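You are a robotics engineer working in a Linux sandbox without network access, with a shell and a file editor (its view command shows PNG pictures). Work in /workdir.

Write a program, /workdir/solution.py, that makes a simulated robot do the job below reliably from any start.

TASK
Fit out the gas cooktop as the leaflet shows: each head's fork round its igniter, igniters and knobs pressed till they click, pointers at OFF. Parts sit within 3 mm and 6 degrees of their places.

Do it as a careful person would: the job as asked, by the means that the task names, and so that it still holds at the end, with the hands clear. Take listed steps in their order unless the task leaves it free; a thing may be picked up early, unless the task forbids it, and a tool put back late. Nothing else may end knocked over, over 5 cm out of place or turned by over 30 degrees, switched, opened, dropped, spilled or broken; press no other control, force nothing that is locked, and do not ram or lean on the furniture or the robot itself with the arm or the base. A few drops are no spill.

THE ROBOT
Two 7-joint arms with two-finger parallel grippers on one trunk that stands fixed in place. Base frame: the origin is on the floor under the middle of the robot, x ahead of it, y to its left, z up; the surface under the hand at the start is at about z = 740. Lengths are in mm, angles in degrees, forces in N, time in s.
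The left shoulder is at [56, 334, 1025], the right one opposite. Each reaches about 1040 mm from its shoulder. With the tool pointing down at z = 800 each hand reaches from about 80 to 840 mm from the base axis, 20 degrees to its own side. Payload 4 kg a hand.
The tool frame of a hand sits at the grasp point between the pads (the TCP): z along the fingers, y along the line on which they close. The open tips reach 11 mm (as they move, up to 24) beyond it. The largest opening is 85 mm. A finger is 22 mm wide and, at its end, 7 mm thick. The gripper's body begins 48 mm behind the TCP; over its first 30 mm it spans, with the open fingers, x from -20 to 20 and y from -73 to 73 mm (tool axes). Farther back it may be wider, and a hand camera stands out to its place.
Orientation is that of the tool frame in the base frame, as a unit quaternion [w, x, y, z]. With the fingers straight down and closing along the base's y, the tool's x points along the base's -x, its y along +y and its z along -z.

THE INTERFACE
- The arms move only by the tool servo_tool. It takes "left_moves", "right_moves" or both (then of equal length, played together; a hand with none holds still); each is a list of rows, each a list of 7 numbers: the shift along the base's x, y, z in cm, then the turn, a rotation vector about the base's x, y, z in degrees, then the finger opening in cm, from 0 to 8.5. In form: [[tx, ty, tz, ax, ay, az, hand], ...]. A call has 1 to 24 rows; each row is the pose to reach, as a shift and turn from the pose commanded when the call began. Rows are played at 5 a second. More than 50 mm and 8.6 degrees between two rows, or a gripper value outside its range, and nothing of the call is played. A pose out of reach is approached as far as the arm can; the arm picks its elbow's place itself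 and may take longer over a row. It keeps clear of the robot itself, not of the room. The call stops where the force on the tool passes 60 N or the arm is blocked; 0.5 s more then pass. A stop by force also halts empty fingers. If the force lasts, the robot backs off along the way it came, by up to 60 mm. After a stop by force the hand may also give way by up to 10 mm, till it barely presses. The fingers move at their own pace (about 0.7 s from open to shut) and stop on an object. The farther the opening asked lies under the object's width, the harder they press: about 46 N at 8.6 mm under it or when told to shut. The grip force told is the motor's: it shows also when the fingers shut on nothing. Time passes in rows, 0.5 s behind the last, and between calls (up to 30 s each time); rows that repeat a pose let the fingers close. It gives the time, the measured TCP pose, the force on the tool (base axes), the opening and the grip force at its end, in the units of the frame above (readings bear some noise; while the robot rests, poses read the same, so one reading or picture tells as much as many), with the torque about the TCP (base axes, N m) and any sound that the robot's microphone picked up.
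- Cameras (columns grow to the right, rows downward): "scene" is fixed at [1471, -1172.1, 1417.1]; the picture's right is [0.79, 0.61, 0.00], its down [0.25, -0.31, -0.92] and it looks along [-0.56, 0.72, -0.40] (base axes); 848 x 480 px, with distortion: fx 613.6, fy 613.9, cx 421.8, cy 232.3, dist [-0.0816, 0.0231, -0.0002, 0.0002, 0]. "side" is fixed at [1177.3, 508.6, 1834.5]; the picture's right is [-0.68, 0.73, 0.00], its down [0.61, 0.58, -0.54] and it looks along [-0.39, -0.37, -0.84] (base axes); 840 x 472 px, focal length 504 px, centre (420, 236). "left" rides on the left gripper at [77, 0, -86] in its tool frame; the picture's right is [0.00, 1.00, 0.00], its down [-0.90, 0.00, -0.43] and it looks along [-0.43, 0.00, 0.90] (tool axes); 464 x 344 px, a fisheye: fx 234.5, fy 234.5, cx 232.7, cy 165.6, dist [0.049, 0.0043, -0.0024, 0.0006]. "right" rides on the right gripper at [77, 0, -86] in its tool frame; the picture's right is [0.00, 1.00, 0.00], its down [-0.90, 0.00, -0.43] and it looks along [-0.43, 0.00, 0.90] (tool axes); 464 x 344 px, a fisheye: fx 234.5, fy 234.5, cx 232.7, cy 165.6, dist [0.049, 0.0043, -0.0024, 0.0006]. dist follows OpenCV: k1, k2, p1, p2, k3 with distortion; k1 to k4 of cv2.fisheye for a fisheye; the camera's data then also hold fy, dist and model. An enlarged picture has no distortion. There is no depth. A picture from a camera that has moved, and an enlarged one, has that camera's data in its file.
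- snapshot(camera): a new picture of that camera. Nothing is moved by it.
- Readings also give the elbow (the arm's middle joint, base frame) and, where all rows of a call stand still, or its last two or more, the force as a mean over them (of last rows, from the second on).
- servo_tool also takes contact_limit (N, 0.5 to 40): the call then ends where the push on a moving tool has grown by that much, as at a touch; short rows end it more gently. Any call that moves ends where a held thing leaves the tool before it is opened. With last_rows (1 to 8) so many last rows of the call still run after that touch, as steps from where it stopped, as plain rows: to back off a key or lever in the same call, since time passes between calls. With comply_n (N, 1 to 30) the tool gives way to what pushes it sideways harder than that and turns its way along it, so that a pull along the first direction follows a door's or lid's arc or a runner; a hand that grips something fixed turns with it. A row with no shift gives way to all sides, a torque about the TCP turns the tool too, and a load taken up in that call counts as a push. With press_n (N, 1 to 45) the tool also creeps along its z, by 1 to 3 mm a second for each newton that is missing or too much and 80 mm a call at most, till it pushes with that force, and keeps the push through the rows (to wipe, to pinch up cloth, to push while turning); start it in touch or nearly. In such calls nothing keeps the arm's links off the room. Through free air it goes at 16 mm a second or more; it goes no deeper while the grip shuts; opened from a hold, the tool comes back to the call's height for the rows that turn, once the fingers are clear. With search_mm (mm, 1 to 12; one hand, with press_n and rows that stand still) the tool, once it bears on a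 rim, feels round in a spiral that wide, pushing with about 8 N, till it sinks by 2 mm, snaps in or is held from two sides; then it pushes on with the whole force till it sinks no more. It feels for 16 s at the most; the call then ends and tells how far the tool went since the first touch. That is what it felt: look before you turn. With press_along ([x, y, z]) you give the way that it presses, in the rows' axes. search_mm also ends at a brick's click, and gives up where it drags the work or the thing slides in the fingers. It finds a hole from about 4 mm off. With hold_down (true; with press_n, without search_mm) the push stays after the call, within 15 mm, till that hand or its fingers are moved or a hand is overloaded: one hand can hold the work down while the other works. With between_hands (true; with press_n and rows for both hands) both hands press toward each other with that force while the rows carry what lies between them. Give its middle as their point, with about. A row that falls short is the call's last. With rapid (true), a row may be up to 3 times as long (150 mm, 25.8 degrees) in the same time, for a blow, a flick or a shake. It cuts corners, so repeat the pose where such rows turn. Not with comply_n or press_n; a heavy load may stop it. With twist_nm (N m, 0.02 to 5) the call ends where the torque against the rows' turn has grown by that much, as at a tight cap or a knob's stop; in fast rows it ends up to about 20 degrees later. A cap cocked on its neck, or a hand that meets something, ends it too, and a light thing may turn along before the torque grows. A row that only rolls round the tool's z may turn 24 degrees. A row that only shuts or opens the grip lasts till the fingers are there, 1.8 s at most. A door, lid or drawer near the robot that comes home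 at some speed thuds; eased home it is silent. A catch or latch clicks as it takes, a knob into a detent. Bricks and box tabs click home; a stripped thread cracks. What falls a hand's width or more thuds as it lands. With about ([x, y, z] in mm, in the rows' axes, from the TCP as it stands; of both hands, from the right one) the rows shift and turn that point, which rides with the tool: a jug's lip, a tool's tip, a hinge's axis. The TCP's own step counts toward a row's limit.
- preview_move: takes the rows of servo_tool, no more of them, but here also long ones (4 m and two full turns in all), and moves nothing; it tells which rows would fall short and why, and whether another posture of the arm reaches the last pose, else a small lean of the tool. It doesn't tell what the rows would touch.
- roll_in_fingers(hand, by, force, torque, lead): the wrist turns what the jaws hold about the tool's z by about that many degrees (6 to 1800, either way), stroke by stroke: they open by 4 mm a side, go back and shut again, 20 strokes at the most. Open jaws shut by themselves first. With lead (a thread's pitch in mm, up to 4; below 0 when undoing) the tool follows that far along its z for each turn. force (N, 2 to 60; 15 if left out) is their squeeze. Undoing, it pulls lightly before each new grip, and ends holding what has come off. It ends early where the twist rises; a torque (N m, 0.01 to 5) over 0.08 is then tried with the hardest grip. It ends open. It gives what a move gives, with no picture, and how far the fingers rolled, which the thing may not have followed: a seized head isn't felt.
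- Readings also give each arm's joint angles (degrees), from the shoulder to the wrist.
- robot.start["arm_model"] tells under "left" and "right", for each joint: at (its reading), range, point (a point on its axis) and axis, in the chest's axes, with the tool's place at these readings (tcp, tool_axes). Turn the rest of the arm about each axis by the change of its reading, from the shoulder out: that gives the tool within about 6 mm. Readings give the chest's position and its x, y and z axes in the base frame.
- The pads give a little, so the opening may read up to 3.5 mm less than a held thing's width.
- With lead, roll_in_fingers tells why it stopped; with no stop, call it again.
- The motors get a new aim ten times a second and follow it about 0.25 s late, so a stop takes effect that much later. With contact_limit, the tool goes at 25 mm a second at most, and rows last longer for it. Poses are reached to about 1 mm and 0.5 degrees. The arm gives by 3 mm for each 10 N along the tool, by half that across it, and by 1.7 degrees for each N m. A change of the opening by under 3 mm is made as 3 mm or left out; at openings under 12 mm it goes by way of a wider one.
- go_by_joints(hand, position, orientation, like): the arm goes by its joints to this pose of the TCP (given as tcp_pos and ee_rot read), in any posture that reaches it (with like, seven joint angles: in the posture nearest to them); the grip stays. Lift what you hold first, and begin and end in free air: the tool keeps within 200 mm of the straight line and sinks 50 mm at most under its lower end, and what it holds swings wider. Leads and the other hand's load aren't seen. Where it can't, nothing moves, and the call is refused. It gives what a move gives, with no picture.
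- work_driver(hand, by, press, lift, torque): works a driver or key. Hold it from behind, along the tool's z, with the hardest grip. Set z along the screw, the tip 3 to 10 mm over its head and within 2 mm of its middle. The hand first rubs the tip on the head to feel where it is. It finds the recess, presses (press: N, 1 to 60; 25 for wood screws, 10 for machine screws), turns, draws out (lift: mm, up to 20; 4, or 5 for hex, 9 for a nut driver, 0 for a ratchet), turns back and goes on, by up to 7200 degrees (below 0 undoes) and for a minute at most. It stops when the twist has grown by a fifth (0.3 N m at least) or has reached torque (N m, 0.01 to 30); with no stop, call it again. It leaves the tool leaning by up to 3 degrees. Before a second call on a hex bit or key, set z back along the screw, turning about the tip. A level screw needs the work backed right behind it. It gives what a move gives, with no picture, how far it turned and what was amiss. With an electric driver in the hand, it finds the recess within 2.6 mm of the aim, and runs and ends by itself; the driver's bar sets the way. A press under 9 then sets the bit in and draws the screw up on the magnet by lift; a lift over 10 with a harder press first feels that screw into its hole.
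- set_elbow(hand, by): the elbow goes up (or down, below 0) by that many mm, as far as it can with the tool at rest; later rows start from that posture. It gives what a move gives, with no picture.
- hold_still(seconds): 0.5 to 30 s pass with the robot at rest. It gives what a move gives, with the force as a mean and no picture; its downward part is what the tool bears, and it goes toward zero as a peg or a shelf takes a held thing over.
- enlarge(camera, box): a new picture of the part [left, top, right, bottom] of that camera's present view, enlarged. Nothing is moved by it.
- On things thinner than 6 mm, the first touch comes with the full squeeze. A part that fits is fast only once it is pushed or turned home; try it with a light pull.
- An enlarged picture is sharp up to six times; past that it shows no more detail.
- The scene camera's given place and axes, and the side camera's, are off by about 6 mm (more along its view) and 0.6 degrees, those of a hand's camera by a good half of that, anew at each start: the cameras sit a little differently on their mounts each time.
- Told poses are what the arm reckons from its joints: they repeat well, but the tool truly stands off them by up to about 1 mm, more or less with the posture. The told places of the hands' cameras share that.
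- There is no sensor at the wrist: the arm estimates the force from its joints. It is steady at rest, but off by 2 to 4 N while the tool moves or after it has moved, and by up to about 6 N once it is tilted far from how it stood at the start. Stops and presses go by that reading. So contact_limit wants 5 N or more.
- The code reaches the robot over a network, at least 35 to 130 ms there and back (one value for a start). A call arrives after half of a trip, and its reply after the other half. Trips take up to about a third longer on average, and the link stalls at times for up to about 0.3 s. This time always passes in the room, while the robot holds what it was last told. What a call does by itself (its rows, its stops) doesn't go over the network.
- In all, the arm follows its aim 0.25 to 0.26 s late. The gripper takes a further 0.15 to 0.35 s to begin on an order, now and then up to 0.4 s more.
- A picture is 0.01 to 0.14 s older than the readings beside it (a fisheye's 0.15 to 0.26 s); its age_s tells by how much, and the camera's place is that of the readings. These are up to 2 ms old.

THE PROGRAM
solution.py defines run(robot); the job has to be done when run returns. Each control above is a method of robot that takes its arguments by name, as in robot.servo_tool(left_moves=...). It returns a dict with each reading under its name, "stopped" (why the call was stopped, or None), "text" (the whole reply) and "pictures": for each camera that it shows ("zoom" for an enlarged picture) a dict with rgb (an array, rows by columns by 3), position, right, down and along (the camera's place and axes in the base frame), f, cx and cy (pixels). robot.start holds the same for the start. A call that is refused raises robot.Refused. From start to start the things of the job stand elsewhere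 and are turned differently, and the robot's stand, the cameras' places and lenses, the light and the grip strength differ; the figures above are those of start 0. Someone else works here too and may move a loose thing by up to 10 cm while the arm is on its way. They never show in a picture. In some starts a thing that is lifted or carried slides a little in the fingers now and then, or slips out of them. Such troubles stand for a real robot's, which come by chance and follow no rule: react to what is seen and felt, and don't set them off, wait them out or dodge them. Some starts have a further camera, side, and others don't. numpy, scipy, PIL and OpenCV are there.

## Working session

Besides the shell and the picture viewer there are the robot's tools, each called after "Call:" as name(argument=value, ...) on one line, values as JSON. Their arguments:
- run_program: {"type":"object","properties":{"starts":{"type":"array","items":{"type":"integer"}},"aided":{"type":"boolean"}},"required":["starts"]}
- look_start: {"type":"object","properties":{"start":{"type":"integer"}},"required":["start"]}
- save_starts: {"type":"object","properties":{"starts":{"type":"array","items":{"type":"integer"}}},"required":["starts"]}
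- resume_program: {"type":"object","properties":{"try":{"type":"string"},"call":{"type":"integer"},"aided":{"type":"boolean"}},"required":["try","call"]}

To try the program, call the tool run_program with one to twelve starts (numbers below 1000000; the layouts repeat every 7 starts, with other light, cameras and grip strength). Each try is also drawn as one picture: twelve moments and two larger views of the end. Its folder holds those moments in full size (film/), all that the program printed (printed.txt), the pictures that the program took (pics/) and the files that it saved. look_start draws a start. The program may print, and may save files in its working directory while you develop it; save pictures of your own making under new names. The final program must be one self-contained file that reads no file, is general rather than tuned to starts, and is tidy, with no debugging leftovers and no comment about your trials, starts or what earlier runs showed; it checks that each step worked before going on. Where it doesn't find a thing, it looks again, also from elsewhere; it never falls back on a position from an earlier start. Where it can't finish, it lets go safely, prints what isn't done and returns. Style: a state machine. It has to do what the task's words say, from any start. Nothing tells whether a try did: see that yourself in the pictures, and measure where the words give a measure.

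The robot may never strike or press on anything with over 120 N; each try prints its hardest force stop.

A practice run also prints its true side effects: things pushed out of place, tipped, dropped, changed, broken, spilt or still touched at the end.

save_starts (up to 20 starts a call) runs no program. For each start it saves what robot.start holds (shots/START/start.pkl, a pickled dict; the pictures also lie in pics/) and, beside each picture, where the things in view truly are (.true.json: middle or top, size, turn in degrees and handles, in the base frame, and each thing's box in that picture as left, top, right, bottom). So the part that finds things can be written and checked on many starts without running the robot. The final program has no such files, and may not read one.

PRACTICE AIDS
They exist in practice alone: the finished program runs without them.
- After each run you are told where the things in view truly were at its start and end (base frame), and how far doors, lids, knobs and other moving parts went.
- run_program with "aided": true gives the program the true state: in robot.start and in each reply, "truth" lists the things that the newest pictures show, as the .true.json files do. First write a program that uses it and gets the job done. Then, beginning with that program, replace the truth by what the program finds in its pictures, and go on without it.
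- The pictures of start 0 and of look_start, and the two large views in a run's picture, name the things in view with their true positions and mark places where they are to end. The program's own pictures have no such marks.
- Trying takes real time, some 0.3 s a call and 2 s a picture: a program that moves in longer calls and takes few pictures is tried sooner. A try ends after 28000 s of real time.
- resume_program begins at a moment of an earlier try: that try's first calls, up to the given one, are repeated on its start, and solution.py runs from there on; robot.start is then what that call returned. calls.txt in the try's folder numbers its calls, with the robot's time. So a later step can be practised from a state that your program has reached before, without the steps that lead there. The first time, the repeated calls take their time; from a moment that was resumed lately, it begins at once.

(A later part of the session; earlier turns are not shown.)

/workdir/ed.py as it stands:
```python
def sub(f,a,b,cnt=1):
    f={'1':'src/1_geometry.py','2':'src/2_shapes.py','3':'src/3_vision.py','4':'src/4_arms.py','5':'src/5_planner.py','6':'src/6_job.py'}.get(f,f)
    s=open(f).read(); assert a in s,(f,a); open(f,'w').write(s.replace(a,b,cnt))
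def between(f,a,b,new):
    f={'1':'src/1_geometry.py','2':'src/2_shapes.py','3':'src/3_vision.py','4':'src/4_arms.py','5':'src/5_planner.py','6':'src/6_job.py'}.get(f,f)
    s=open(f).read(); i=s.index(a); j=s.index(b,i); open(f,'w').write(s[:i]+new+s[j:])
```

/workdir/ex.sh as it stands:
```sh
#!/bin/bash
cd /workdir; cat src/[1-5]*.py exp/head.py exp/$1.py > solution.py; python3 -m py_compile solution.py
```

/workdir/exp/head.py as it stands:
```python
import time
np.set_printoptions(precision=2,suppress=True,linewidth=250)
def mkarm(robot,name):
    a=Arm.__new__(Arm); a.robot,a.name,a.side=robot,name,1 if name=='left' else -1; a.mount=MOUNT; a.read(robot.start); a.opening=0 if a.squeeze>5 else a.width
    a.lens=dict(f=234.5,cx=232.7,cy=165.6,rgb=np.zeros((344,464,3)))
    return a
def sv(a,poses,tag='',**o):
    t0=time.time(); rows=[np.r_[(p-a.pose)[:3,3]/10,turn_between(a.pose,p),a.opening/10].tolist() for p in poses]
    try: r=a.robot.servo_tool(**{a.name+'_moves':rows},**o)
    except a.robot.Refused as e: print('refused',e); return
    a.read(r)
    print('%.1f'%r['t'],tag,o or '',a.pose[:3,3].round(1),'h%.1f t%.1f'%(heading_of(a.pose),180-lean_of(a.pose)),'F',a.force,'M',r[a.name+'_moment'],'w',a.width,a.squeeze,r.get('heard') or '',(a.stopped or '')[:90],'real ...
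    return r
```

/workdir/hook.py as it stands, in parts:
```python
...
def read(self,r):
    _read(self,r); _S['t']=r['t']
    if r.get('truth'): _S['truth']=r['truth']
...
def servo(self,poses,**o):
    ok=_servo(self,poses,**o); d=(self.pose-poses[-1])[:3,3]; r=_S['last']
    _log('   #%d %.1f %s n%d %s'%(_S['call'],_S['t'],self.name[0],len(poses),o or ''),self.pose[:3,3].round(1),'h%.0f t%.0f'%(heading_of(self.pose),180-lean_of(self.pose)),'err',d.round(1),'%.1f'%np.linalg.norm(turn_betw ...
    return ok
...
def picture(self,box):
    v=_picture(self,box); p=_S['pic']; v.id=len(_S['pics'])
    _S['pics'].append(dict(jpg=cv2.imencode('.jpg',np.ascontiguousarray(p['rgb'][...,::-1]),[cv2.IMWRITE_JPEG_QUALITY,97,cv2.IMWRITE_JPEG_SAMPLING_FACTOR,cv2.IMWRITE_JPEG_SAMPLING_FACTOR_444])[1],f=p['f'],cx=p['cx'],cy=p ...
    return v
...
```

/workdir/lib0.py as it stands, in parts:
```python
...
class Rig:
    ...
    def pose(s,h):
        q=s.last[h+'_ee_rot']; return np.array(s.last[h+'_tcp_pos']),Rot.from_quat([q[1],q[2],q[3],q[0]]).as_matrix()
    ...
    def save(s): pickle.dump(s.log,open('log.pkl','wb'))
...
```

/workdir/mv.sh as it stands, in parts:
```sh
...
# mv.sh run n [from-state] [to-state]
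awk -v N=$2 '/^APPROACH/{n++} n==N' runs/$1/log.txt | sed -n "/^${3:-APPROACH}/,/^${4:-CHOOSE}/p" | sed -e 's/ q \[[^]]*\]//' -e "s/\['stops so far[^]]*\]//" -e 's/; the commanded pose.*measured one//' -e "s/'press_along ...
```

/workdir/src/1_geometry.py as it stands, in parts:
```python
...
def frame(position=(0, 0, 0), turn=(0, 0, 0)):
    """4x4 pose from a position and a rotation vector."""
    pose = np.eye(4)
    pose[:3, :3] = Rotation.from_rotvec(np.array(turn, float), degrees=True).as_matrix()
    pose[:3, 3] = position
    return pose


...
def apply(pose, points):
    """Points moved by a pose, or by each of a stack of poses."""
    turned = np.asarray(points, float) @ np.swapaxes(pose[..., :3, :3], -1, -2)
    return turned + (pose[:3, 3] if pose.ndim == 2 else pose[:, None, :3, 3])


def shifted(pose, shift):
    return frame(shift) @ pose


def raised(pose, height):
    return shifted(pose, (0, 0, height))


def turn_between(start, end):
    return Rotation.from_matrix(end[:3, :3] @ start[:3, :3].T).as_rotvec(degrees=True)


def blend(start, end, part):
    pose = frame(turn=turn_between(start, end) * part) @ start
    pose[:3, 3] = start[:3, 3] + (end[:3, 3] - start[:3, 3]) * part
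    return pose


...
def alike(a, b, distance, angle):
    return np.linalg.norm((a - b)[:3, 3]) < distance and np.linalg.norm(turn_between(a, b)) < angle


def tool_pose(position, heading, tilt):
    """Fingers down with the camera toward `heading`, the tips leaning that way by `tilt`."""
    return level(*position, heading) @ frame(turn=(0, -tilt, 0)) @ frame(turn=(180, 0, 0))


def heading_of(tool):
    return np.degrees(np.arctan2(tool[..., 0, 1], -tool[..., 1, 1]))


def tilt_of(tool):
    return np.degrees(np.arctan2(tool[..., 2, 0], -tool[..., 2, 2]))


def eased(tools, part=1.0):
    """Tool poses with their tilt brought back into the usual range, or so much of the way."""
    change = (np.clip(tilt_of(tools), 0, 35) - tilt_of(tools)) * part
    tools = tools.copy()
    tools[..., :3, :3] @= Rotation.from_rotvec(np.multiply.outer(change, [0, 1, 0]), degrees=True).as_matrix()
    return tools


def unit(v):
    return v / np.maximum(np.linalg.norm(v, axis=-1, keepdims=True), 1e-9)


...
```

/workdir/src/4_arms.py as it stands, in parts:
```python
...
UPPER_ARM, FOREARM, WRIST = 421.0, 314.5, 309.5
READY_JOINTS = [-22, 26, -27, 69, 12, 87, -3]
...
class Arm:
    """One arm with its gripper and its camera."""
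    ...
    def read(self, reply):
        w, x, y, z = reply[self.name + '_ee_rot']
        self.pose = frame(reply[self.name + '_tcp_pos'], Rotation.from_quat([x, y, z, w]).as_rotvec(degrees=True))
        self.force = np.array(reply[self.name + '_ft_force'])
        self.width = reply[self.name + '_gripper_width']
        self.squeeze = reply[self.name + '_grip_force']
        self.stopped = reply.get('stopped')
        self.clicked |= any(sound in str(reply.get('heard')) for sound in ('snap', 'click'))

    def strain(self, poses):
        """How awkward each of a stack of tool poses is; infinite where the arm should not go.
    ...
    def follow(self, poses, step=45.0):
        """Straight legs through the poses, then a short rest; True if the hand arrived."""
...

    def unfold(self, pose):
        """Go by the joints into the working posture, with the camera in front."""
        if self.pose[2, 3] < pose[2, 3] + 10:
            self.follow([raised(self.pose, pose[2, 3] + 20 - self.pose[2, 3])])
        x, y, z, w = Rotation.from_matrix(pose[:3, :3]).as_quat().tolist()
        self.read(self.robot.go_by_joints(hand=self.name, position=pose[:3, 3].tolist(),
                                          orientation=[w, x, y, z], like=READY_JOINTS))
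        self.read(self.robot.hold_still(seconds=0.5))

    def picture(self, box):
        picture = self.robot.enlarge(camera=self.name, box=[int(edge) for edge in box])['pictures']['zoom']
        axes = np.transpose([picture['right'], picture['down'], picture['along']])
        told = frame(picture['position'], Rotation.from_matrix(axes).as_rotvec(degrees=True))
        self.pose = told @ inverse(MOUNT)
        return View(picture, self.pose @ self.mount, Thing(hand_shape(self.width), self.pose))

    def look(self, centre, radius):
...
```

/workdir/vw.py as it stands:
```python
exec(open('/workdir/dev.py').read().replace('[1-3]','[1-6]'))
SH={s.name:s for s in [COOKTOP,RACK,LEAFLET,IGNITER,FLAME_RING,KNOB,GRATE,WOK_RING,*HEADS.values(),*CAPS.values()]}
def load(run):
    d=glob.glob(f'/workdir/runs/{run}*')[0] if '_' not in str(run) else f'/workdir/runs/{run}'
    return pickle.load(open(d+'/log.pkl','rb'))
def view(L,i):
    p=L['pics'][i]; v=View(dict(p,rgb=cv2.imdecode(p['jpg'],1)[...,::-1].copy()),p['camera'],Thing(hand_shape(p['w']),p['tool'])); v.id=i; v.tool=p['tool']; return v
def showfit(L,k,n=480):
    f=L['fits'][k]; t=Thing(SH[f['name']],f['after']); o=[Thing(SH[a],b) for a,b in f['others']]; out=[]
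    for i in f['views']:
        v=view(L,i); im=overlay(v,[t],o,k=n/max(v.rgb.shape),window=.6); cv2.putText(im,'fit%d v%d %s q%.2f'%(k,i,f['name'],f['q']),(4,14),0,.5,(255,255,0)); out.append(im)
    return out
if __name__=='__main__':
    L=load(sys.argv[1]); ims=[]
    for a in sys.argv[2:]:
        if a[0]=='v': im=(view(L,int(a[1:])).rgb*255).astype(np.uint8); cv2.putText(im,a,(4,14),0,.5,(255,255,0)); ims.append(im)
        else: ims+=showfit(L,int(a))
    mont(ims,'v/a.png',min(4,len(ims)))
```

View /workdir/v/a.png

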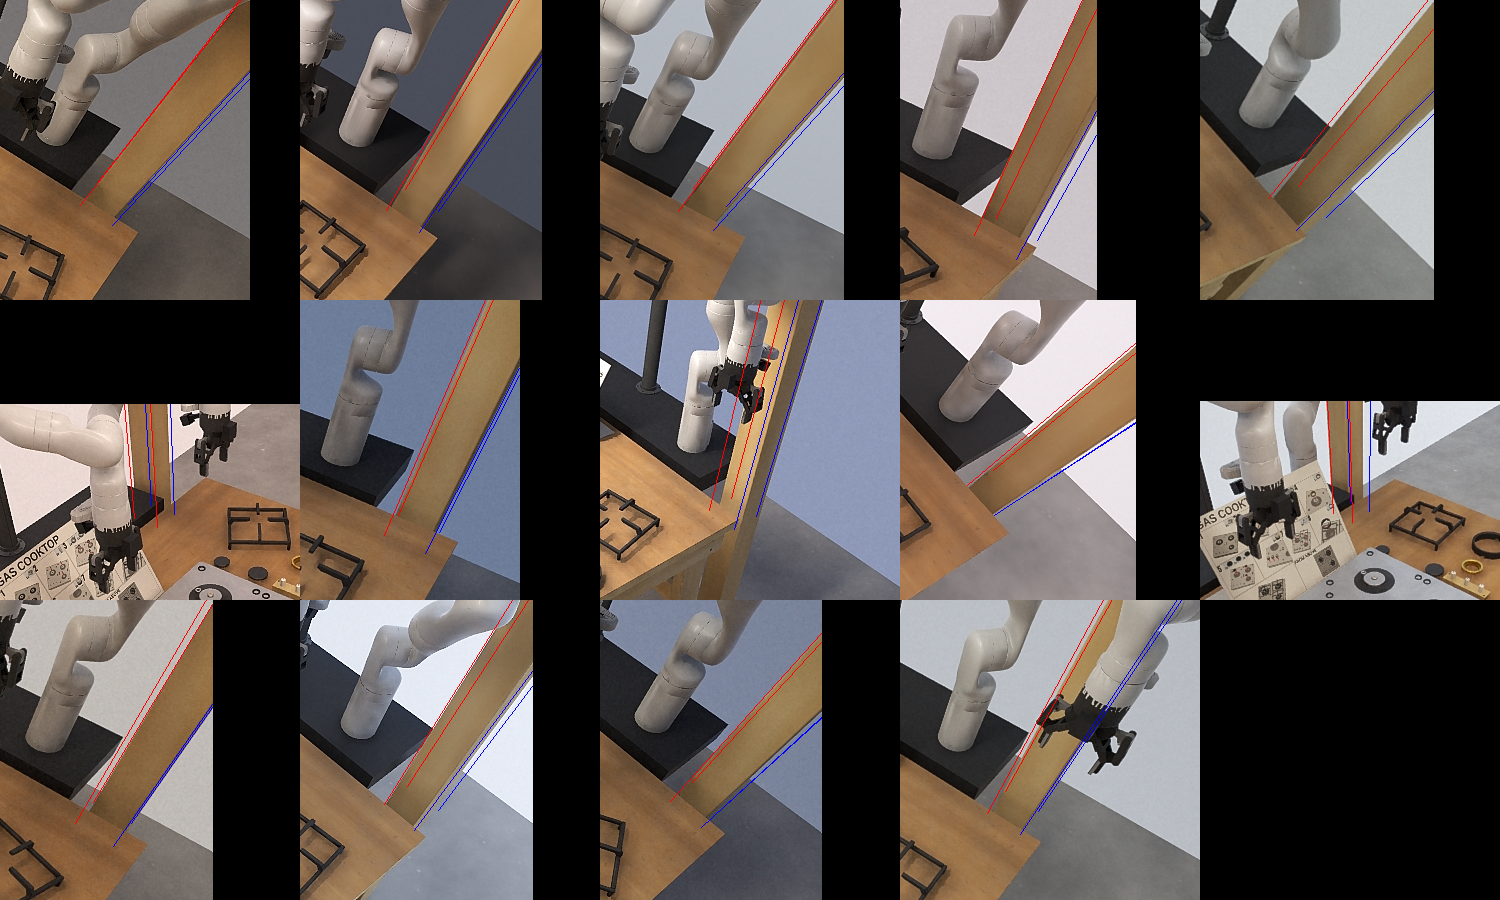

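```bash
cd /workdir && grep -l -E "leant|blocked" runs/*/log.txt runs/*/printed.txt 2>/dev/null; grep -h -o -E "the [a-z ]+ leant on[^']*|blocked \([^)]*\)" runs/*/log.txt runs/*/printed.txt | sort | uniq -c; python3 - <<'E'
import pickle,numpy as np
s=pickle.load(open('/workdir/shots/0/start.pkl','rb'))
import pprint; pprint.pprint(s['arm_model']['left'],width=200,compact=True)
E
cat ed.py
```

```text
runs/009_start0/log.txt
runs/012_start17/log.txt
runs/013_start25/log.txt
runs/015_start28/log.txt
runs/015_start30/log.txt
runs/015_start32/log.txt
runs/015_start34/log.txt
runs/004_start1/printed.txt
runs/010_start0/printed.txt
runs/011_start0/printed.txt
runs/016_start33/printed.txt
      2 blocked (forearm on something outside)
     15 blocked (hand on something outside)
      1 the left forearm leant on something, up to 21 N
{'at': [-46.16, 30.21, -81.86, 85.38, 29.91, 89.81, 145.44],
 'axis': [[0.0, 0.0, -1.0], [-0.7213, 0.6927, 0.0], [0.3486, 0.363, 0.8642], [0.4904, 0.7151, -0.4982], [0.8242, -0.5662, -0.0015], [0.5662, 0.8242, 0.0006], [0.0018, -0.0005, -1.0]],
 'point': [[60.0, 330.0, -128.4], [56.1, 333.7, 0.0], [124.9, 414.5, 181.8], [195.1, 486.3, 366.8], [363.7, 363.7, 369.6], [450.9, 303.6, 369.5], [451.1, 303.4, 202.0]],
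 'range': [[-175.0, 175.0], [-126.0, 126.0], [-175.0, 175.0], [2.0, 145.0], [-175.0, 175.0], [-117.0, 117.0], [-175.0, 175.0]],
 'slides': [False, False, False, False, False, False, False],
 'tcp': [451.4, 303.3, 60.0],
 'tool_axes': [[-1.0, -0.0012, -0.0018], [-0.0012, 1.0, -0.0005], [0.0018, -0.0005, -1.0]]}
def sub(f,a,b,cnt=1):
    f={'1':'src/1_geometry.py','2':'src/2_shapes.py','3':'src/3_vision.py','4':'src/4_arms.py','5':'src/5_planner.py','6':'src/6_job.py'}.get(f,f)
    s=open(f).read(); assert a in s,(f,a); open(f,'w').write(s.replace(a,b,cnt))
def between(f,a,b,new):
    f={'1':'src/1_geometry.py','2':'src/2_shapes.py','3':'src/3_vision.py','4':'src/4_arms.py','5':'src/5_planner.py','6':'src/6_job.py'}.get(f,f)
    s=open(f).read(); i=s.index(a); j=s.index(b,i); open(f,'w').write(s[:i]+new+s[j:])
```

```bash
cd /workdir && for r in 012_start17 013_start25 015_start28 015_start30 015_start32 015_start34; do echo == $r; awk '/^[A-Z_]+ t=/{st=$1} /^APPROACH/{ap=$4" "$5" "$(NF-4)} /blocked/{print st,ap,$0}' runs/$r/log.txt | sed -e 's/ q \[[^]]*\]//' -e 's/; the commanded pose.*measured one//' -e "s/'press_along': \[0, 0, -1\], //" | tr -s ' ' | cut -c1-300; done; grep -h -B1 -A1 "forearm on" runs/0{04,09,10,11}*/{log,printed}.txt 2>/dev/null| cut -c1-250
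```

```text
== 012_start17
PUSH_HOME medium knob knob #343 516.5 r n8 {'press_n': 35, 'comply_n': 2} [ 826.2 -131.5 841.4] h18 t26 err [ 1.1 -0.9 -1.2] 1.2 F [-4.2 -1.8 1.9] w 2.7 0.0 snap stopped in row 8 (right hand): the arm was blocked (hand on something outside) ['stops so far: 1']
== 013_start25
PUSH_HOME small knob knob #257 361.6 l n8 {'press_n': 35, 'comply_n': 2} [845.4 -37.5 842. ] h-18 t37 err [ 1.3 -0.6 0.3] 0.6 F [-3.2 -0.6 1.8] w 4.4 0.1 stopped in row 8 (left hand): the arm was blocked (hand on something outside) ['stops so far: 1']
PUSH_HOME small knob knob #258 364.2 l n8 {'press_n': 45, 'comply_n': 2} [845.3 -38.7 840.6] h-17 t39 err [-0.1 -1.2 -1.4] 2.8 F [-4.8 0.2 1.9] w 4.4 0.1 snap stopped in row 8 (left hand): the arm was blocked (hand on something outside) ['stops so far: 2']
== 015_start28
PUSH_HOME medium knob left #326 487.7 l n8 {'press_n': 35, 'comply_n': 2} [ 808.4 -123.5 842.2] h-24 t36 err [ 0.8 -0.1 -0.5] 2.0 F [ 0.5 -2.2 5.2] w 2.4 0.0 stopped in row 8 (left hand): the arm was blocked (hand on something outside) ['stops so far: 1']
PUSH_HOME medium knob left #327 490.4 l n8 {'press_n': 45, 'comply_n': 2} [ 810. -123.7 840.8] h-25 t39 err [ 1.6 -0.2 -1.4] 2.8 F [-1. -0.4 7. ] w 4.3 0.0 snap stopped in row 8 (left hand): the arm was blocked (hand on something outside) ['stops so far: 2']
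== 015_start30
PUSH_HOME small knob left #301 441.6 l n8 {'press_n': 35, 'comply_n': 2} [817.3 -52.2 840.7] h-22 t37 err [-0.4 0.5 -1.2] 2.3 F [1.3 1.8 4.2] w 4.5 0.0 snap stopped in row 8 (left hand): the arm was blocked (hand on something outside) ['stops so far: 1']
== 015_start32
PUSH_HOME small knob left #329 502.7 l n8 {'press_n': 35, 'comply_n': 2} [844. -34.5 840.9] h-18 t36 err [-1.2 -0.4 -1.2] 2.5 F [2.3 2. 4. ] w 4.4 0.0 snap stopped in row 8 (left hand): the arm was blocked (hand on something outside) ['stops so far: 1']
PUSH_HOME medium knob right #437 673.1 r n8 {'press_n': 35, 'comply_n': 2} [ 852.4 -102.5 842.7] h26 t29 err [-0.4 -0.1 0. ] 2.9 F [-4.1 1.1 2.7] w 4.4 0.0 stopped in row 8 (right hand): the arm was blocked (hand on something outside) ['stops so far: 2']
PUSH_HOME medium knob right #438 675.8 r n8 {'press_n': 45, 'comply_n': 2} [ 852.5 -102.5 841.6] h26 t32 err [ 0.1 0. -1.1] 2.9 F [-5.4 1. 5.5] w 4.4 0.1 snap stopped in row 8 (right hand): the arm was blocked (hand on something outside) ['stops so far: 3']
== 015_start34
PUSH_HOME small knob left #333 574.0 l n8 {'press_n': 35, 'comply_n': 2} [847.8 -35.9 841.1] h-19 t36 err [-0.5 -0.3 -1.3] 1.2 F [-1.8 2.8 4.3] w 4.5 0.1 snap stopped in row 8 (left hand): the arm was blocked (hand on something outside) ['stops so far: 1']
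PUSH_HOME large knob right #387 661.7 r n8 {'press_n': 35, 'comply_n': 2} [ 860.9 -164. 841.4] h26 t27 err [-0.2 -0.6 -1. ] 0.8 F [-3.1 -1.2 1.8] w 4.5 0.1 snap stopped in row 8 (right hand): the arm was blocked (hand on something outside) ['stops so far: 2']
   err [ 0.37 -0.16  0.25] [0.35 0.2  0.35]
servo left 5 {} t 22.5 pos [636.9, 107.4, 813.4] F [-1.3, -2.7, -0.9] M [0.1, -0.5, 0.38] w 85.1 0.0 q [76.1, 74.4, 69.8, 119.2, -148.4, 36.9, 82.5] stop stopped in row 5 (left hand): the arm was blocked (forearm on something outside); the commanded 
   err [ 1.03 -4.6  25.52] [-1.58  0.74 -0.69]
```

```bash
cd /workdir && python3 - <<'E'
from ed import *
between('4','    def unfold(self, pose):','    def picture(self, box):','''    def unfold(self, pose):
        """Go by the joints into the working posture, with the camera in front; True if that was reached.

        The upper arm is stood upright first, so that the elbow does not swing out to the side."""
        self.follow([raised(self.pose, max(pose[2, 3] + 20 - self.pose[2, 3], 0))])
        erect, turned = tool_pose(self.shoulder + [FOREARM, 0, UPPER_ARM - WRIST], 0, 0), float(self.joints[0])
        for goal, joints in ((erect, [turned, 0, turned, 90, 0, 90, 0]), (pose, READY_JOINTS)):
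            x, y, z, w = Rotation.from_matrix(goal[:3, :3]).as_quat().tolist()
            self.read(self.robot.go_by_joints(hand=self.name, position=goal[:3, 3].tolist(),
                                              orientation=[w, x, y, z], like=joints))
            if self.stopped:
                return False
        self.read(self.robot.hold_still(seconds=0.5))
        return alike(self.pose, pose, 6, 4)

''')
sub('4',"        self.force = np.array(reply[self.name + '_ft_force'])\n","        self.joints, self.elbow = np.array(reply[self.name + '_joint angles']), np.array(reply[self.name + '_elbow'])\n")
E
grep -n "\.force" src/*.py; sed -i "s/self\.force/r[self.name+'_ft_force']/; s/np.round(r\[self.name+'_joint angles'\])\[\[3,4,5,6\]\]/self.joints.round(),'el',self.elbow.round()/" hook.py
cat > exp/e5.py <<'E'

def run(robot):
    out=[]
    for name in ('left','right'):
        a=Arm(robot,name); g=robot.go_by_joints; print(name,'start',a.joints.round(),a.elbow.round())
        class R:
            def __getattr__(s,k):
                f=getattr(robot,k)
                def h(**kw):
                    r=f(**kw)
                    if k=='go_by_joints': print('  ',r['t'],np.round(r[name+'_joint angles']),np.round(r[name+'_elbow']),r['stopped'])
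                    return r
                return h if k!='start' else f
        a.robot=R(); print(a.unfold(tool_pose((540,a.side*430,1060),0,10)))
    a=Arm(robot,'left'); a.read(robot.hold_still(seconds=.5))
    for x,y,z,h,t in [(720,430,1060,0,20),(400,450,1060,0,5),(600,260,1060,0,10),(640,560,1060,0,15),(700,560,880,0,10),(700,560,880,60,20),(700,560,880,-60,20),(450,460,900,0,5),(450,460,900,60,20),(450,460,900,-60,20),(450,460,900,0,30),(540,430,1060,0,10),(600,-100,900,-20,10),(850,-150,880,-30,35),(540,430,1060,0,10),(520,540,980,0,24),(400,540,980,0,12),(330,400,980,0,0),(540,430,1060,0,10)]:
        p=tool_pose((x,y,z),h,t); ok=a.follow([p]); print((x,y,z,h,t),ok,a.joints.round(),a.elbow.round(),(a.stopped or '')[:70]); out.append((p,a.elbow))
    import pickle; pickle.dump(out,open('el.pkl','wb'))
E
./ex.sh e5
```

```text
(no output)
```

Call:
run_program(starts=[33,11])

```text
start 33: the program ran to its end; ended at 95 s after 30 calls; force stops 0; side effects: none; picture: runs/017_start33/film.png
truly, at the start (base frame, mm): gas cooktop middle [689.0, -13.0, 772.0], turned 89.0 degrees; large burner head middle [825.0, -297.0, 746.0], turned 103.0 degrees; large burner cap middle [510.0, -312.0, 746.0], turned 92.0 degrees; pan grate middle [737.0, -451.0, 766.0], turned 86.0 degrees; medium burner head middle [692.0, -293.0, 746.0], turned 59.0 degrees; medium burner cap middle [611.0, 289.0, 746.0], turned 81.0 degrees; pan grate middle [509.0, -492.0, 766.0], turned 90.0 degrees; small burner head middle [595.0, -304.0, 746.0], turned 93.0 degrees; small burner cap middle [500.0, 277.0, 746.0], turned 105.0 degrees; pan grate middle [506.0, 469.0, 766.0], turned 123.0 degrees; flame ring middle [691.0, 398.0, 747.0], turned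 102.0 degrees; wok ring middle [705.0, 530.0, 752.0], turned 90.0 degrees; igniter middle [785.0, 275.0, 763.0], turned 90.0 degrees; burner knob middle [869.0, 291.0, 752.0], turned 89.0 degrees; igniter middle [740.0, 275.0, 763.0], turned 90.0 degrees; burner knob middle [774.0, 344.0, 752.0], turned 84.0 degrees
truly, at the end (base frame, mm): gas cooktop middle [689.0, -13.0, 772.0], turned 89.0 degrees; large burner head middle [825.0, -297.0, 746.0], turned 103.0 degrees; large burner cap middle [510.0, -312.0, 746.0], turned 92.0 degrees; pan grate middle [737.0, -451.0, 766.0], turned 86.0 degrees; medium burner head middle [692.0, -293.0, 746.0], turned 59.0 degrees; medium burner cap middle [611.0, 289.0, 746.0], turned 81.0 degrees; pan grate middle [509.0, -492.0, 766.0], turned 90.0 degrees; small burner head middle [595.0, -304.0, 746.0], turned 93.0 degrees; small burner cap middle [500.0, 277.0, 746.0], turned 105.0 degrees; pan grate middle [506.0, 469.0, 766.0], turned 123.0 degrees; flame ring middle [691.0, 398.0, 747.0], turned 102.0 degrees; wok ring middle [705.0, 530.0, 752.0], turned 90.0 degrees; igniter middle [785.0, 275.0, 763.0], turned 90.0 degrees; burner knob middle [869.0, 291.0, 752.0], turned 89.0 degrees; igniter middle [740.0, 275.0, 763.0], turned 90.0 degrees; burner knob middle [774.0, 344.0, 752.0], turned 84.0 degrees
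left start [138. -42.  81.  84.  43. 100. 130.] [ 273.  511. 1340.]
   8.4 [125.   2. 132.  91.  -2.  90.   7.] [  60.  303. 1445.] None
   16.5 [-36.  21. -34.  82.  11.  70.   2.] [ 176.  424. 1418.] None
True
right start [ -5.  18. -41.  82.  12.  84. 144.] [ 185. -347. 1426.]
   26.9 [-12.   0. -10.  90.   0.  90.   1.] [  59. -335. 1446.] None
   29.1 [-36.  21. -34.  82.  11.  70.   2.] [ 177. -424. 1418.] None
True
(720, 430, 1060, 0, 20) True [-23.  39. -29.  55.  18.  69.  -0.] [ 301.  438. 1353.] 
(400, 450, 1060, 0, 5) True [-50.   6. -31.  99.   1.  71.  18.] [  80.  363. 1444.] 
(600, 260, 1060, 0, 10) True [-12.  29. -35.  71.  20.  75. -22.] [ 257.  379. 1393.] 
(640, 560, 1060, 0, 15) True [-41.  38. -37.  57.  19.  75.  11.] [ 250.  506. 1357.] 
(700, 560, 880, 0, 10) True [-34.  56. -31.  56.  25.  65.   8.] [ 343.  528. 1265.] 
(700, 560, 880, 60, 20) True [-16.  49.  -5.  65.  23.  54. -59.] [ 365.  422. 1300.] 
(700, 560, 880, -60, 20) True [-43.  67. -54.  42.  29.  79.  73.] [ 337.  600. 1191.] 
(450, 460, 900, 0, 5) True [-48.  27. -39. 109.  21.  47.  -1.] [ 178.  472. 1403.] 
(450, 460, 900, 60, 20) True [-16.  18. -12. 120.  35.  35. -83.] [ 185.  372. 1424.] 
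(450, 460, 900, -60, 20) False [-55.  19. -40. 124.  18.  22.   1.] [ 130.  443. 1424.] stopped in row 14 (left hand): the arm was blocked (upper arm on somet
(450, 460, 900, 0, 30) False [-59.  19. -42. 128.  18.  16.   4.] [ 122.  447. 1424.] stopped in row 3 (left hand): the arm was blocked (upper arm on someth
(540, 430, 1060, 0, 10) True [-42.  23. -43.  82.  16.  70.  -1.] [ 174.  443. 1414.] 
(600, -100, 900, -20, 10) True [ 28.  57. -36.  50.  36.  72. -36.] [ 374.  173. 1256.] 
(850, -150, 880, -30, 35) False [ 32.  80. -35.   3.  37.  67.  -6.] [ 413.  114. 1102.] 
(540, 430, 1060, 0, 10) True [-38.  22. -36.  82.  12.  70.   2.] [ 175.  430. 1417.] 
(520, 540, 980, 0, 24) False [-53.  20. -33. 100.   4.  44.  21.] [ 140.  445. 1422.] stopped in row 6 (left hand): the arm was blocked (upper arm on someth
(400, 540, 980, 0, 12) True [-64.  12. -32. 109.   0.  50.  34.] [  93.  411. 1436.] 
(330, 400, 980, 0, 0) True [-51.   2. -37. 118.   2.  60.  13.] [  63.  344. 1445.] 
(540, 430, 1060, 0, 10) True [-39.  22. -38.  82.  13.  70.   1.] [ 176.  432. 1416.]

start 11: the program ran to its end; ended at 90 s after 30 calls; force stops 0; side effects: none; picture: runs/017_start11/film.png
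truly, at the start (base frame, mm): gas cooktop middle [689.0, -4.0, 772.0], turned 94.0 degrees; large burner head middle [790.0, -299.0, 746.0], turned 67.0 degrees; large burner cap middle [455.0, -300.0, 746.0], turned 90.0 degrees; pan grate middle [769.0, -465.0, 766.0], turned 84.0 degrees; medium burner head middle [678.0, -313.0, 746.0], turned 109.0 degrees; medium burner cap middle [624.0, 306.0, 746.0], turned 81.0 degrees; pan grate middle [493.0, -469.0, 766.0], turned 83.0 degrees; small burner head middle [586.0, -303.0, 746.0], turned 94.0 degrees; small burner cap middle [445.0, 297.0, 746.0], turned 78.0 degrees; pan grate middle [489.0, 478.0, 766.0], turned 96.0 degrees; flame ring middle [699.0, 395.0, 747.0], turned 86.0 degrees; wok ring middle [683.0, 542.0, 752.0], turned 104.0 degrees; igniter middle [785.0, 275.0, 763.0], turned 90.0 degrees; burner knob middle [856.0, 340.0, 752.0], turned 74.0 degrees; igniter middle [740.0, 275.0, 763.0], turned 90.0 degrees; burner knob middle [773.0, 422.0, 752.0], turned 90.0 degrees
truly, at the end (base frame, mm): gas cooktop middle [689.0, -4.0, 772.0], turned 94.0 degrees; large burner head middle [790.0, -299.0, 746.0], turned 67.0 degrees; large burner cap middle [455.0, -300.0, 746.0], turned 90.0 degrees; pan grate middle [769.0, -465.0, 766.0], turned 84.0 degrees; medium burner head middle [678.0, -313.0, 746.0], turned 109.0 degrees; medium burner cap middle [624.0, 306.0, 746.0], turned 81.0 degrees; pan grate middle [493.0, -469.0, 766.0], turned 83.0 degrees; small burner head middle [586.0, -303.0, 746.0], turned 94.0 degrees; small burner cap middle [445.0, 297.0, 746.0], turned 78.0 degrees; pan grate middle [489.0, 478.0, 766.0], turned 96.0 degrees; flame ring middle [699.0, 395.0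, 747.0], turned 86.0 degrees; wok ring middle [683.0, 542.0, 752.0], turned 104.0 degrees; igniter middle [785.0, 275.0, 763.0], turned 90.0 degrees; burner knob middle [856.0, 340.0, 752.0], turned 74.0 degrees; igniter middle [740.0, 275.0, 763.0], turned 90.0 degrees; burner knob middle [773.0, 422.0, 752.0], turned 90.0 degrees
left start [ -42.   36. -102.   90.   35.   97.  123.] [ 229.  502. 1369.]
   8.2 [-46.   1. -46.  89.   1.  90.   1.] [  58.  338. 1446.] None
   10.1 [-37.  22. -35.  82.  12.  70.   2.] [ 177.  427. 1417.] None
True
right start [ -6.  31. -42.  79.  21.  77. 143.] [ 274. -358. 1386.]
   20.9 [-11.   0.  -9.  90.   0.  90.   1.] [  59. -335. 1446.] None
   23.0 [-36.  22. -34.  82.  12.  70.   2.] [ 178. -424. 1417.] None
True
(720, 430, 1060, 0, 20) True [-24.  39. -30.  56.  19.  69.  -1.] [ 298.  441. 1353.] 
(400, 450, 1060, 0, 5) True [-50.   6. -32.  99.   2.  71.  18.] [  79.  363. 1444.] 
(600, 260, 1060, 0, 10) True [-12.  30. -36.  71.  20.  76. -22.] [ 258.  380. 1393.] 
(640, 560, 1060, 0, 15) True [-41.  38. -36.  58.  18.  75.  12.] [ 249.  505. 1358.] 
(700, 560, 880, 0, 10) True [-34.  56. -31.  56.  25.  65.   8.] [ 344.  527. 1265.] 
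(700, 560, 880, 60, 20) True [-16.  49.  -5.  65.  23.  54. -59.] [ 365.  421. 1300.] 
(700, 560, 880, -60, 20) True [-43.  68. -53.  42.  29.  79.  73.] [ 338.  598. 1191.] 
(450, 460, 900, 0, 5) True [-48.  26. -39. 110.  21.  46.  -1.] [ 176.  471. 1404.] 
(450, 460, 900, 60, 20) True [-14.  18.  -9. 120.  34.  35. -82.] [ 187.  368. 1424.] 
(450, 460, 900, -60, 20) False [-54.  19. -38. 124.  18.  22.   2.] [ 132.  442. 1424.] stopped in row 14 (left hand): the arm was blocked (upper arm on somet
(450, 460, 900, 0, 30) False [-55.  18. -40. 130.  17.  12.   4.] [ 127.  439. 1426.] stopped in row 4 (left hand): the arm was blocked (upper arm on someth
(540, 430, 1060, 0, 10) True [-35.  21. -32.  82.  10.  70.   4.] [ 176.  420. 1419.] 
(600, -100, 900, -20, 10) True [ 30.  56. -27.  50.  28.  70. -33.] [ 361.  162. 1266.] 
(850, -150, 880, -30, 35) False [ 33.  80. -29.   2.  31.  67.  -6.] [ 412.  112. 1101.] 
(540, 430, 1060, 0, 10) True [-35.  21. -31.  82.  10.  70.   3.] [ 177.  418. 1419.] 
(520, 540, 980, 0, 24) False [-53.  20. -29. 103.  -2.  38.  29.] [ 140.  446. 1421.] stopped in row 8 (left hand): the arm was blocked (upper arm on someth
(400, 540, 980, 0, 12) True [-60.  12. -26. 109.  -2.  50.  36.] [  97.  405. 1437.] 
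(330, 400, 980, 0, 0) True [-46.   2. -32. 118.   1.  60.  14.] [  63.  343. 1445.] 
(540, 430, 1060, 0, 10) True [-36.  21. -34.  82.  11.  70.   2.] [ 177.  423. 1418.]
```

```bash
cd /workdir && cat > exp/e5.py <<'E'

def run(robot):
    global READY_JOINTS
    out=[]; k=round(robot.start['left_joint angles'][0])>0
    READY_JOINTS=[-11,18,0,82,0,70,11] if k else [15,20,28,82,-10,70,20]
    a=Arm(robot,'right'); a.follow([shifted(a.pose,(50,-300,50))])
    a=Arm(robot,'left'); a.unfold(tool_pose((540,a.side*430,1060),0,10)); print(a.joints.round(),a.elbow.round())
    H=(540,430,1060,0,10)
    for x,y,z,h,t in [H,H,(720,430,1060,0,20),(400,450,1060,0,5),(640,560,1060,0,15),(700,560,880,-60,20),(450,460,900,0,5),(450,460,900,60,20),(450,460,900,-60,20),(450,460,900,0,30),H,(600,-100,900,-20,10),(820,-150,880,-30,35),H,(520,540,980,0,24),(600,100,900,-20,10),(740,275,850,0,10),(600,-100,900,-20,10),(740,275,850,0,10),(600,100,900,60,10),(500,300,850,0,10),H]:
        p=tool_pose((x,y,z),h,t); ok=a.follow([p]); print((x,y,z,h,t),ok,a.joints.round(),a.elbow.round(),(a.stopped or '')[:70]); out.append((p,a.elbow))
    import pickle; pickle.dump(out,open('el.pkl','wb'))
E
./ex.sh e5
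```

```text
(no output)
```

Call:
run_program(starts=[33,11])

```text
start 33: the program ran to its end; ended at 95 s after 28 calls; force stops 0; side effects: none; picture: runs/018_start33/film.png
truly, at the start (base frame, mm): gas cooktop middle [689.0, -13.0, 772.0], turned 89.0 degrees; large burner head middle [825.0, -297.0, 746.0], turned 103.0 degrees; large burner cap middle [510.0, -312.0, 746.0], turned 92.0 degrees; pan grate middle [737.0, -451.0, 766.0], turned 86.0 degrees; medium burner head middle [692.0, -293.0, 746.0], turned 59.0 degrees; medium burner cap middle [611.0, 289.0, 746.0], turned 81.0 degrees; pan grate middle [509.0, -492.0, 766.0], turned 90.0 degrees; small burner head middle [595.0, -304.0, 746.0], turned 93.0 degrees; small burner cap middle [500.0, 277.0, 746.0], turned 105.0 degrees; pan grate middle [506.0, 469.0, 766.0], turned 123.0 degrees; flame ring middle [691.0, 398.0, 747.0], turned 102.0 degrees; wok ring middle [705.0, 530.0, 752.0], turned 90.0 degrees; igniter middle [785.0, 275.0, 763.0], turned 90.0 degrees; burner knob middle [869.0, 291.0, 752.0], turned 89.0 degrees; igniter middle [740.0, 275.0, 763.0], turned 90.0 degrees; burner knob middle [774.0, 344.0, 752.0], turned 84.0 degrees
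truly, at the end (base frame, mm): gas cooktop middle [689.0, -13.0, 772.0], turned 89.0 degrees; large burner head middle [825.0, -297.0, 746.0], turned 103.0 degrees; large burner cap middle [510.0, -312.0, 746.0], turned 92.0 degrees; pan grate middle [737.0, -451.0, 766.0], turned 86.0 degrees; medium burner head middle [692.0, -293.0, 746.0], turned 59.0 degrees; medium burner cap middle [611.0, 289.0, 746.0], turned 81.0 degrees; pan grate middle [509.0, -492.0, 766.0], turned 90.0 degrees; small burner head middle [595.0, -304.0, 746.0], turned 93.0 degrees; small burner cap middle [500.0, 277.0, 746.0], turned 105.0 degrees; pan grate middle [506.0, 469.0, 766.0], turned 123.0 degrees; flame ring middle [691.0, 398.0, 747.0], turned 102.0 degrees; wok ring middle [705.0, 530.0, 752.0], turned 90.0 degrees; igniter middle [785.0, 275.0, 763.0], turned 90.0 degrees; burner knob middle [869.0, 291.0, 752.0], turned 89.0 degrees; igniter middle [740.0, 275.0, 763.0], turned 90.0 degrees; burner knob middle [774.0, 344.0, 752.0], turned 84.0 degrees
[-14.  18.   0.  83.  -3.  69.  14.] [ 184.  365. 1425.]
(540, 430, 1060, 0, 10) True [-14.  18.   0.  83.  -3.  69.  14.] [ 184.  365. 1425.] 
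(540, 430, 1060, 0, 10) True [-13.  18.   0.  83.  -2.  69.  13.] [ 185.  365. 1425.] 
(720, 430, 1060, 0, 20) True [-11.  36.  -0.  56.  -4.  68.  12.] [ 304.  381. 1364.] 
(400, 450, 1060, 0, 5) True [-19.   4.   2. 100.  -2.  71.  22.] [  85.  344. 1445.] 
(640, 560, 1060, 0, 15) True [-23.  34.   3.  58.  -8.  74.  27.] [ 276.  429. 1372.] 
(700, 560, 880, -60, 20) True [-34.  61. -15.  42.  -7.  77.  88.] [ 362.  537. 1233.] 
(450, 460, 900, 0, 5) True [-16.  21.   6. 111.  -6.  44.  25.] [ 203.  376. 1418.] 
(450, 460, 900, 60, 20) True [ 21.  20.  35. 121.   7.  29. -55.] [ 199.  284. 1419.] 
(450, 460, 900, -60, 20) False [-52.  21. -28. 117. -11.  33.  68.] [ 143.  449. 1420.] stopped in row 19 (left hand): the arm was blocked (upper arm on somet
(450, 460, 900, 0, 30) True [-58.  17. -34. 133. -31.   7.  57.] [ 119.  436. 1428.] 
(540, 430, 1060, 0, 10) True [-16.  18.  -4.  83.  -1.  69.  13.] [ 183.  372. 1425.] 
(600, -100, 900, -20, 10) True [ 37.  53.  -9.  51.  12.  67. -25.] [ 333.  134. 1278.] 
(820, -150, 880, -30, 35) True [ 32.  77. -10.  12.  13.  57.  -5.] [ 410.  119. 1124.] 
(540, 430, 1060, 0, 10) True [-20.  18.  -8.  83.   0.  69.  12.] [ 181.  379. 1425.] 
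(520, 540, 980, 0, 24) True [-40.  18. -10. 104. -14.  39.  40.] [ 155.  416. 1426.] 
(600, 100, 900, -20, 10) True [19. 38. -8. 81.  7. 51. -8.] [ 308.  252. 1356.] 
(740, 275, 850, 0, 10) True [ 4. 54. -2. 59.  3. 58. -6.] [ 398.  312. 1275.] 
(600, -100, 900, -20, 10) True [ 38.  53.  -5.  51.   8.  67. -24.] [ 326.  126. 1280.] 
(740, 275, 850, 0, 10) True [ 4. 54. -3. 59.  3. 58. -6.] [ 399.  314. 1274.] 
(600, 100, 900, 60, 10) True [ 37.  45.  18.  69.  -3.  67. -83.] [ 300.  154. 1322.] 
(500, 300, 850, 0, 10) True [  2.  27.  -4. 115.   5.  28.  -9.] [ 250.  330. 1400.] 
(540, 430, 1060, 0, 10) True [-16.  18.  -4.  83.  -1.  70.  12.] [ 185.  371. 1425.]

start 11: the program ran to its end; ended at 94 s after 29 calls; force stops 0; side effects: none; picture: runs/018_start11/film.png
truly, at the start (base frame, mm): gas cooktop middle [689.0, -4.0, 772.0], turned 94.0 degrees; large burner head middle [790.0, -299.0, 746.0], turned 67.0 degrees; large burner cap middle [455.0, -300.0, 746.0], turned 90.0 degrees; pan grate middle [769.0, -465.0, 766.0], turned 84.0 degrees; medium burner head middle [678.0, -313.0, 746.0], turned 109.0 degrees; medium burner cap middle [624.0, 306.0, 746.0], turned 81.0 degrees; pan grate middle [493.0, -469.0, 766.0], turned 83.0 degrees; small burner head middle [586.0, -303.0, 746.0], turned 94.0 degrees; small burner cap middle [445.0, 297.0, 746.0], turned 78.0 degrees; pan grate middle [489.0, 478.0, 766.0], turned 96.0 degrees; flame ring middle [699.0, 395.0, 747.0], turned 86.0 degrees; wok ring middle [683.0, 542.0, 752.0], turned 104.0 degrees; igniter middle [785.0, 275.0, 763.0], turned 90.0 degrees; burner knob middle [856.0, 340.0, 752.0], turned 74.0 degrees; igniter middle [740.0, 275.0, 763.0], turned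 90.0 degrees; burner knob middle [773.0, 422.0, 752.0], turned 90.0 degrees
truly, at the end (base frame, mm): gas cooktop middle [689.0, -4.0, 772.0], turned 94.0 degrees; large burner head middle [790.0, -299.0, 746.0], turned 67.0 degrees; large burner cap middle [455.0, -300.0, 746.0], turned 90.0 degrees; pan grate middle [769.0, -465.0, 766.0], turned 84.0 degrees; medium burner head middle [678.0, -313.0, 746.0], turned 109.0 degrees; medium burner cap middle [624.0, 306.0, 746.0], turned 81.0 degrees; pan grate middle [493.0, -469.0, 766.0], turned 83.0 degrees; small burner head middle [586.0, -303.0, 746.0], turned 94.0 degrees; small burner cap middle [445.0, 297.0, 746.0], turned 78.0 degrees; pan grate middle [489.0, 478.0, 766.0], turned 96.0 degrees; flame ring middle [699.0, 395.0, 747.0], turned 86.0 degrees; wok ring middle [683.0, 542.0, 752.0], turned 104.0 degrees; igniter middle [785.0, 275.0, 763.0], turned 90.0 degrees; burner knob middle [856.0, 340.0, 752.0], turned 74.0 degrees; igniter middle [740.0, 275.0, 763.0], turned 90.0 degrees; burner knob middle [773.0, 422.0, 752.0], turned 90.0 degrees
[  9.  19.  32.  84. -14.  71.  24.] [ 200.  315. 1421.]
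(540, 430, 1060, 0, 10) True [  9.  19.  32.  84. -14.  71.  24.] [ 200.  315. 1421.] 
(540, 430, 1060, 0, 10) True [  9.  19.  32.  84. -14.  71.  24.] [ 200.  315. 1421.] 
(720, 430, 1060, 0, 20) True [  2.  37.  27.  57. -24.  70.  21.] [ 316.  326. 1358.] 
(400, 450, 1060, 0, 5) True [  8.   4.  31. 101.  -4.  71.  25.] [  91.  332. 1445.] 
(640, 560, 1060, 0, 15) True [-10.  36.  31.  59. -26.  77.  38.] [ 303.  379. 1365.] 
(700, 560, 880, -60, 20) True [-25.  59.  11.  43. -31.  80.  97.] [ 386.  489. 1238.] 
(450, 460, 900, 0, 5) True [  8.  24.  37. 112. -22.  47.  41.] [ 231.  314. 1409.] 
(450, 460, 900, 60, 20) True [ 41.  28.  65. 122. -24.  32. -22.] [ 221.  203. 1393.] 
(450, 460, 900, -60, 20) True [-33.  25.   0. 109. -27.  51. 111.] [ 203.  431. 1407.] 
(450, 460, 900, 0, 30) True [-33.  14.  -4. 134. -67.  14.  92.] [ 143.  390. 1433.] 
(540, 430, 1060, 0, 10) True [  8.  19.  30.  84. -13.  70.  23.] [ 197.  318. 1422.] 
(600, -100, 900, -20, 10) True [ 46.  53.  16.  52. -11.  67. -14.] [ 296.   91. 1278.] 
(820, -150, 880, -30, 35) True [ 34.  76.  15.  12. -14.  58.  -1.] [ 402.  106. 1123.] 
(540, 430, 1060, 0, 10) True [  2.  18.  22.  84. -11.  70.  21.] [ 194.  330. 1424.] 
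(520, 540, 980, 0, 24) True [-16.  18.  21. 105. -30.  42.  54.] [ 183.  371. 1425.] 
(600, 100, 900, -20, 10) True [ 33.  38.  17.  82. -13.  52.   6.] [ 282.  192. 1355.] 
(740, 275, 850, 0, 10) True [ 14.  54.  21.  60. -19.  59.   6.] [ 394.  254. 1269.] 
(600, -100, 900, -20, 10) True [ 47.  53.  19.  52. -13.  67. -13.] [ 293.   87. 1277.] 
(740, 275, 850, 0, 10) True [ 13.  54.  20.  59. -18.  59.   6.] [ 395.  257. 1269.] 
(600, 100, 900, 60, 10) True [ 49.  48.  42.  70. -22.  69. -70.] [ 275.   96. 1301.] 
(500, 300, 850, 0, 10) True [ 18.  28.  19. 115. -16.  30.  10.] [ 248.  273. 1397.] 
(540, 430, 1060, 0, 10) True [  3.  18.  23.  84. -11.  70.  22.] [ 195.  329. 1423.]
```

```bash
cd /workdir && cat > t30.py <<'E'
exec(open('vw.py').read().split("if __name__")[0])
S=pickle.load(open('shots/0/start.pkl','rb')); M=S['arm_model']['left']; chest=np.array(S['chest position'])
def fk(q):
    T=np.eye(4); J=[]; P=[]
    for a,p,q0,qi in zip(M['axis'],M['point'],M['at'],q):
        a=unit(np.array(a)); p=np.array(p); J.append((T[:3,:3]@a,apply(T,p))); T=T@frame(p)@frame(turn=a*(qi-q0))@frame(-p)
    tool=np.eye(4); tool[:3,:3]=Rotation.from_matrix(np.array(M['tool_axes']).T).as_matrix(); tool[:3,3]=M['tcp']; T=T@tool
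    Jm=np.array([np.r_[np.cross(a,T[:3,3]-p),a] for a,p in J]).T
    return shifted(T,chest),Jm,J[3][1]+chest
def track(q,goal,n=25):
    q=np.array(q,float); a=fk(q)[0]
    for k in range(1,n+3):
        g=blend(a,goal,min(k/n,1)); T,J,_=fk(q); e=np.r_[(g-T)[:3,3],np.radians(turn_between(T,g))]
        W=np.diag([1e-3]*3+[1]*3); J=W@J; q+=np.degrees(J.T@np.linalg.solve(J@J.T+1e-5*np.eye(6),W@e))
    return q
if __name__=='__main__':
    q=[9,19,32,84,-14,71,24]
    for p,el in pickle.load(open('runs/018_start11/el.pkl','rb')):
        q=track(q,p); print(q.round(),(fk(q)[2]-el).round())
E
python3 t30.py
```

```text
[  9.  19.  32.  84. -14.  71.  24.] [-0. -1.  0.]
[  9.  19.  32.  84. -14.  71.  24.] [-0. -1.  0.]
[  3.  37.  29.  57. -25.  71.  22.] [ 3. -3. -1.]
[ 10.   4.  34. 101.  -4.  71.  25.] [ 1. -1. -1.]
[-10.  36.  32.  59. -27.  77.  38.] [ 1. -2. -1.]
[-25.  59.  12.  43. -31.  80.  97.] [ 1. -1. -1.]
[  8.  24.  37. 112. -22.  47.  42.] [-0. -1.  0.]
[ 41.  29.  66. 122. -25.  32. -22.] [ 1. -3. -2.]
[-27.  25.   9. 109. -30.  53. 115.] [ 12. -17.   0.]
[-24.  14.   7. 134. -71.  17.  96.] [  7. -15.   0.]
[  6.  19.  28.  84. -13.  70.  23.] [0. 3. 1.]
[ 46.  53.  17.  52. -11.  67. -14.] [ 1. -1. -1.]
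[ 34.  75.  14.  14. -13.  56.  -1.] [-2. -1.  8.]
[  3.  18.  23.  84. -11.  70.  21.] [ 0. -1. -0.]
[-17.  18.  20. 104. -29.  42.  54.] [-1.  3.  0.]
[ 33.  38.  16.  82. -13.  52.   6.] [ 1.  1. -1.]
[ 13.  54.  20.  60. -18.  59.   5.] [0. 2. 1.]
[ 47.  53.  19.  52. -13.  67. -13.] [ 1. -1. -1.]
[ 13.  54.  20.  60. -18.  59.   5.] [-1. -1.  1.]
[ 48.  49.  42.  70. -22.  69. -70.] [ 2.  1. -1.]
[ 17.  27.  18. 115. -16.  30.  11.] [-0.  4.  1.]
[  4.  18.  24.  84. -11.  70.  22.] [ 0. -2.  0.]
```

```bash
cd /workdir && cat > t31.py <<'E'
from t30 import *
rng=np.random.default_rng(0); sh=np.array([58,335,1025.]); r=type('R',(),{})(); r.start=S; arm=Arm(r,'left')
R=[]
for k in range(1500):
    p=tool_pose((rng.uniform(330,920),rng.uniform(-200,620),rng.uniform(760,1060)),rng.uniform(-110,110),rng.uniform(0,35) if k%3 else rng.uniform(-35,80))
    if not np.isfinite(arm.strain(p[None])[0]): continue
    e=eased(raised(p,70)); q=track(track([9,19,32,84,-14,71,24],e,20),p,8); T,_,el=fk(q)
    if not alike(T,p,5,3): continue
    line=p[:3,3]-WRIST*p[:3,2]-sh; al=unit(line); out=unit(np.cross([0,0,1],al)); up=np.cross(al,out)
    s=np.degrees(np.arctan2((el-sh)@out,(el-sh)@up)); b=np.degrees(np.arctan2(line[1],line[0]))
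    R.append([s,heading_of(p),b,tilt_of(p),np.linalg.norm(line),*el,*q,*p[:3,3]])
R=np.array(R); np.save('v/sw.npy',R); print(len(R))
for cols in ([],[1],[1,2],[1,2,3],[1,2,3,4]):
    A=np.c_[np.ones(len(R)),R[:,cols]]; x=np.linalg.lstsq(A,R[:,0],rcond=None)[0]; e=A@x-R[:,0]; print(cols,x.round(3),e.std().round(1),np.abs(e).max().round())
print('joint ranges',R[:,8:15].min(0).round(),R[:,8:15].max(0).round())
E
sed -i 's/^np.set_printoptions.*//' t31.py; python3 - <<'E'
import numpy as np
np.set_printoptions(precision=3,suppress=True,linewidth=200)
exec(open('/workdir/t31.py').read().replace("from t30 import *","from t30 import *\nnp.set_printoptions(precision=3,suppress=True,linewidth=200)"))
E
```

```text
879
[] [-13.132] 21.1 191.0
[1] [-14.363  -0.19 ] 17.8 199.0
[1, 2] [-14.046  -0.189   0.03 ] 17.8 199.0
[1, 2, 3] [-13.649  -0.19    0.03   -0.021] 17.8 198.0
[1, 2, 3, 4] [ 4.813 -0.192  0.019 -0.04  -0.033] 17.4 202.0
joint ranges [ -58.  -18.  -88.  -59. -145.  -56. -142.] [120. 114.  80. 135.  53. 129. 186.]
```

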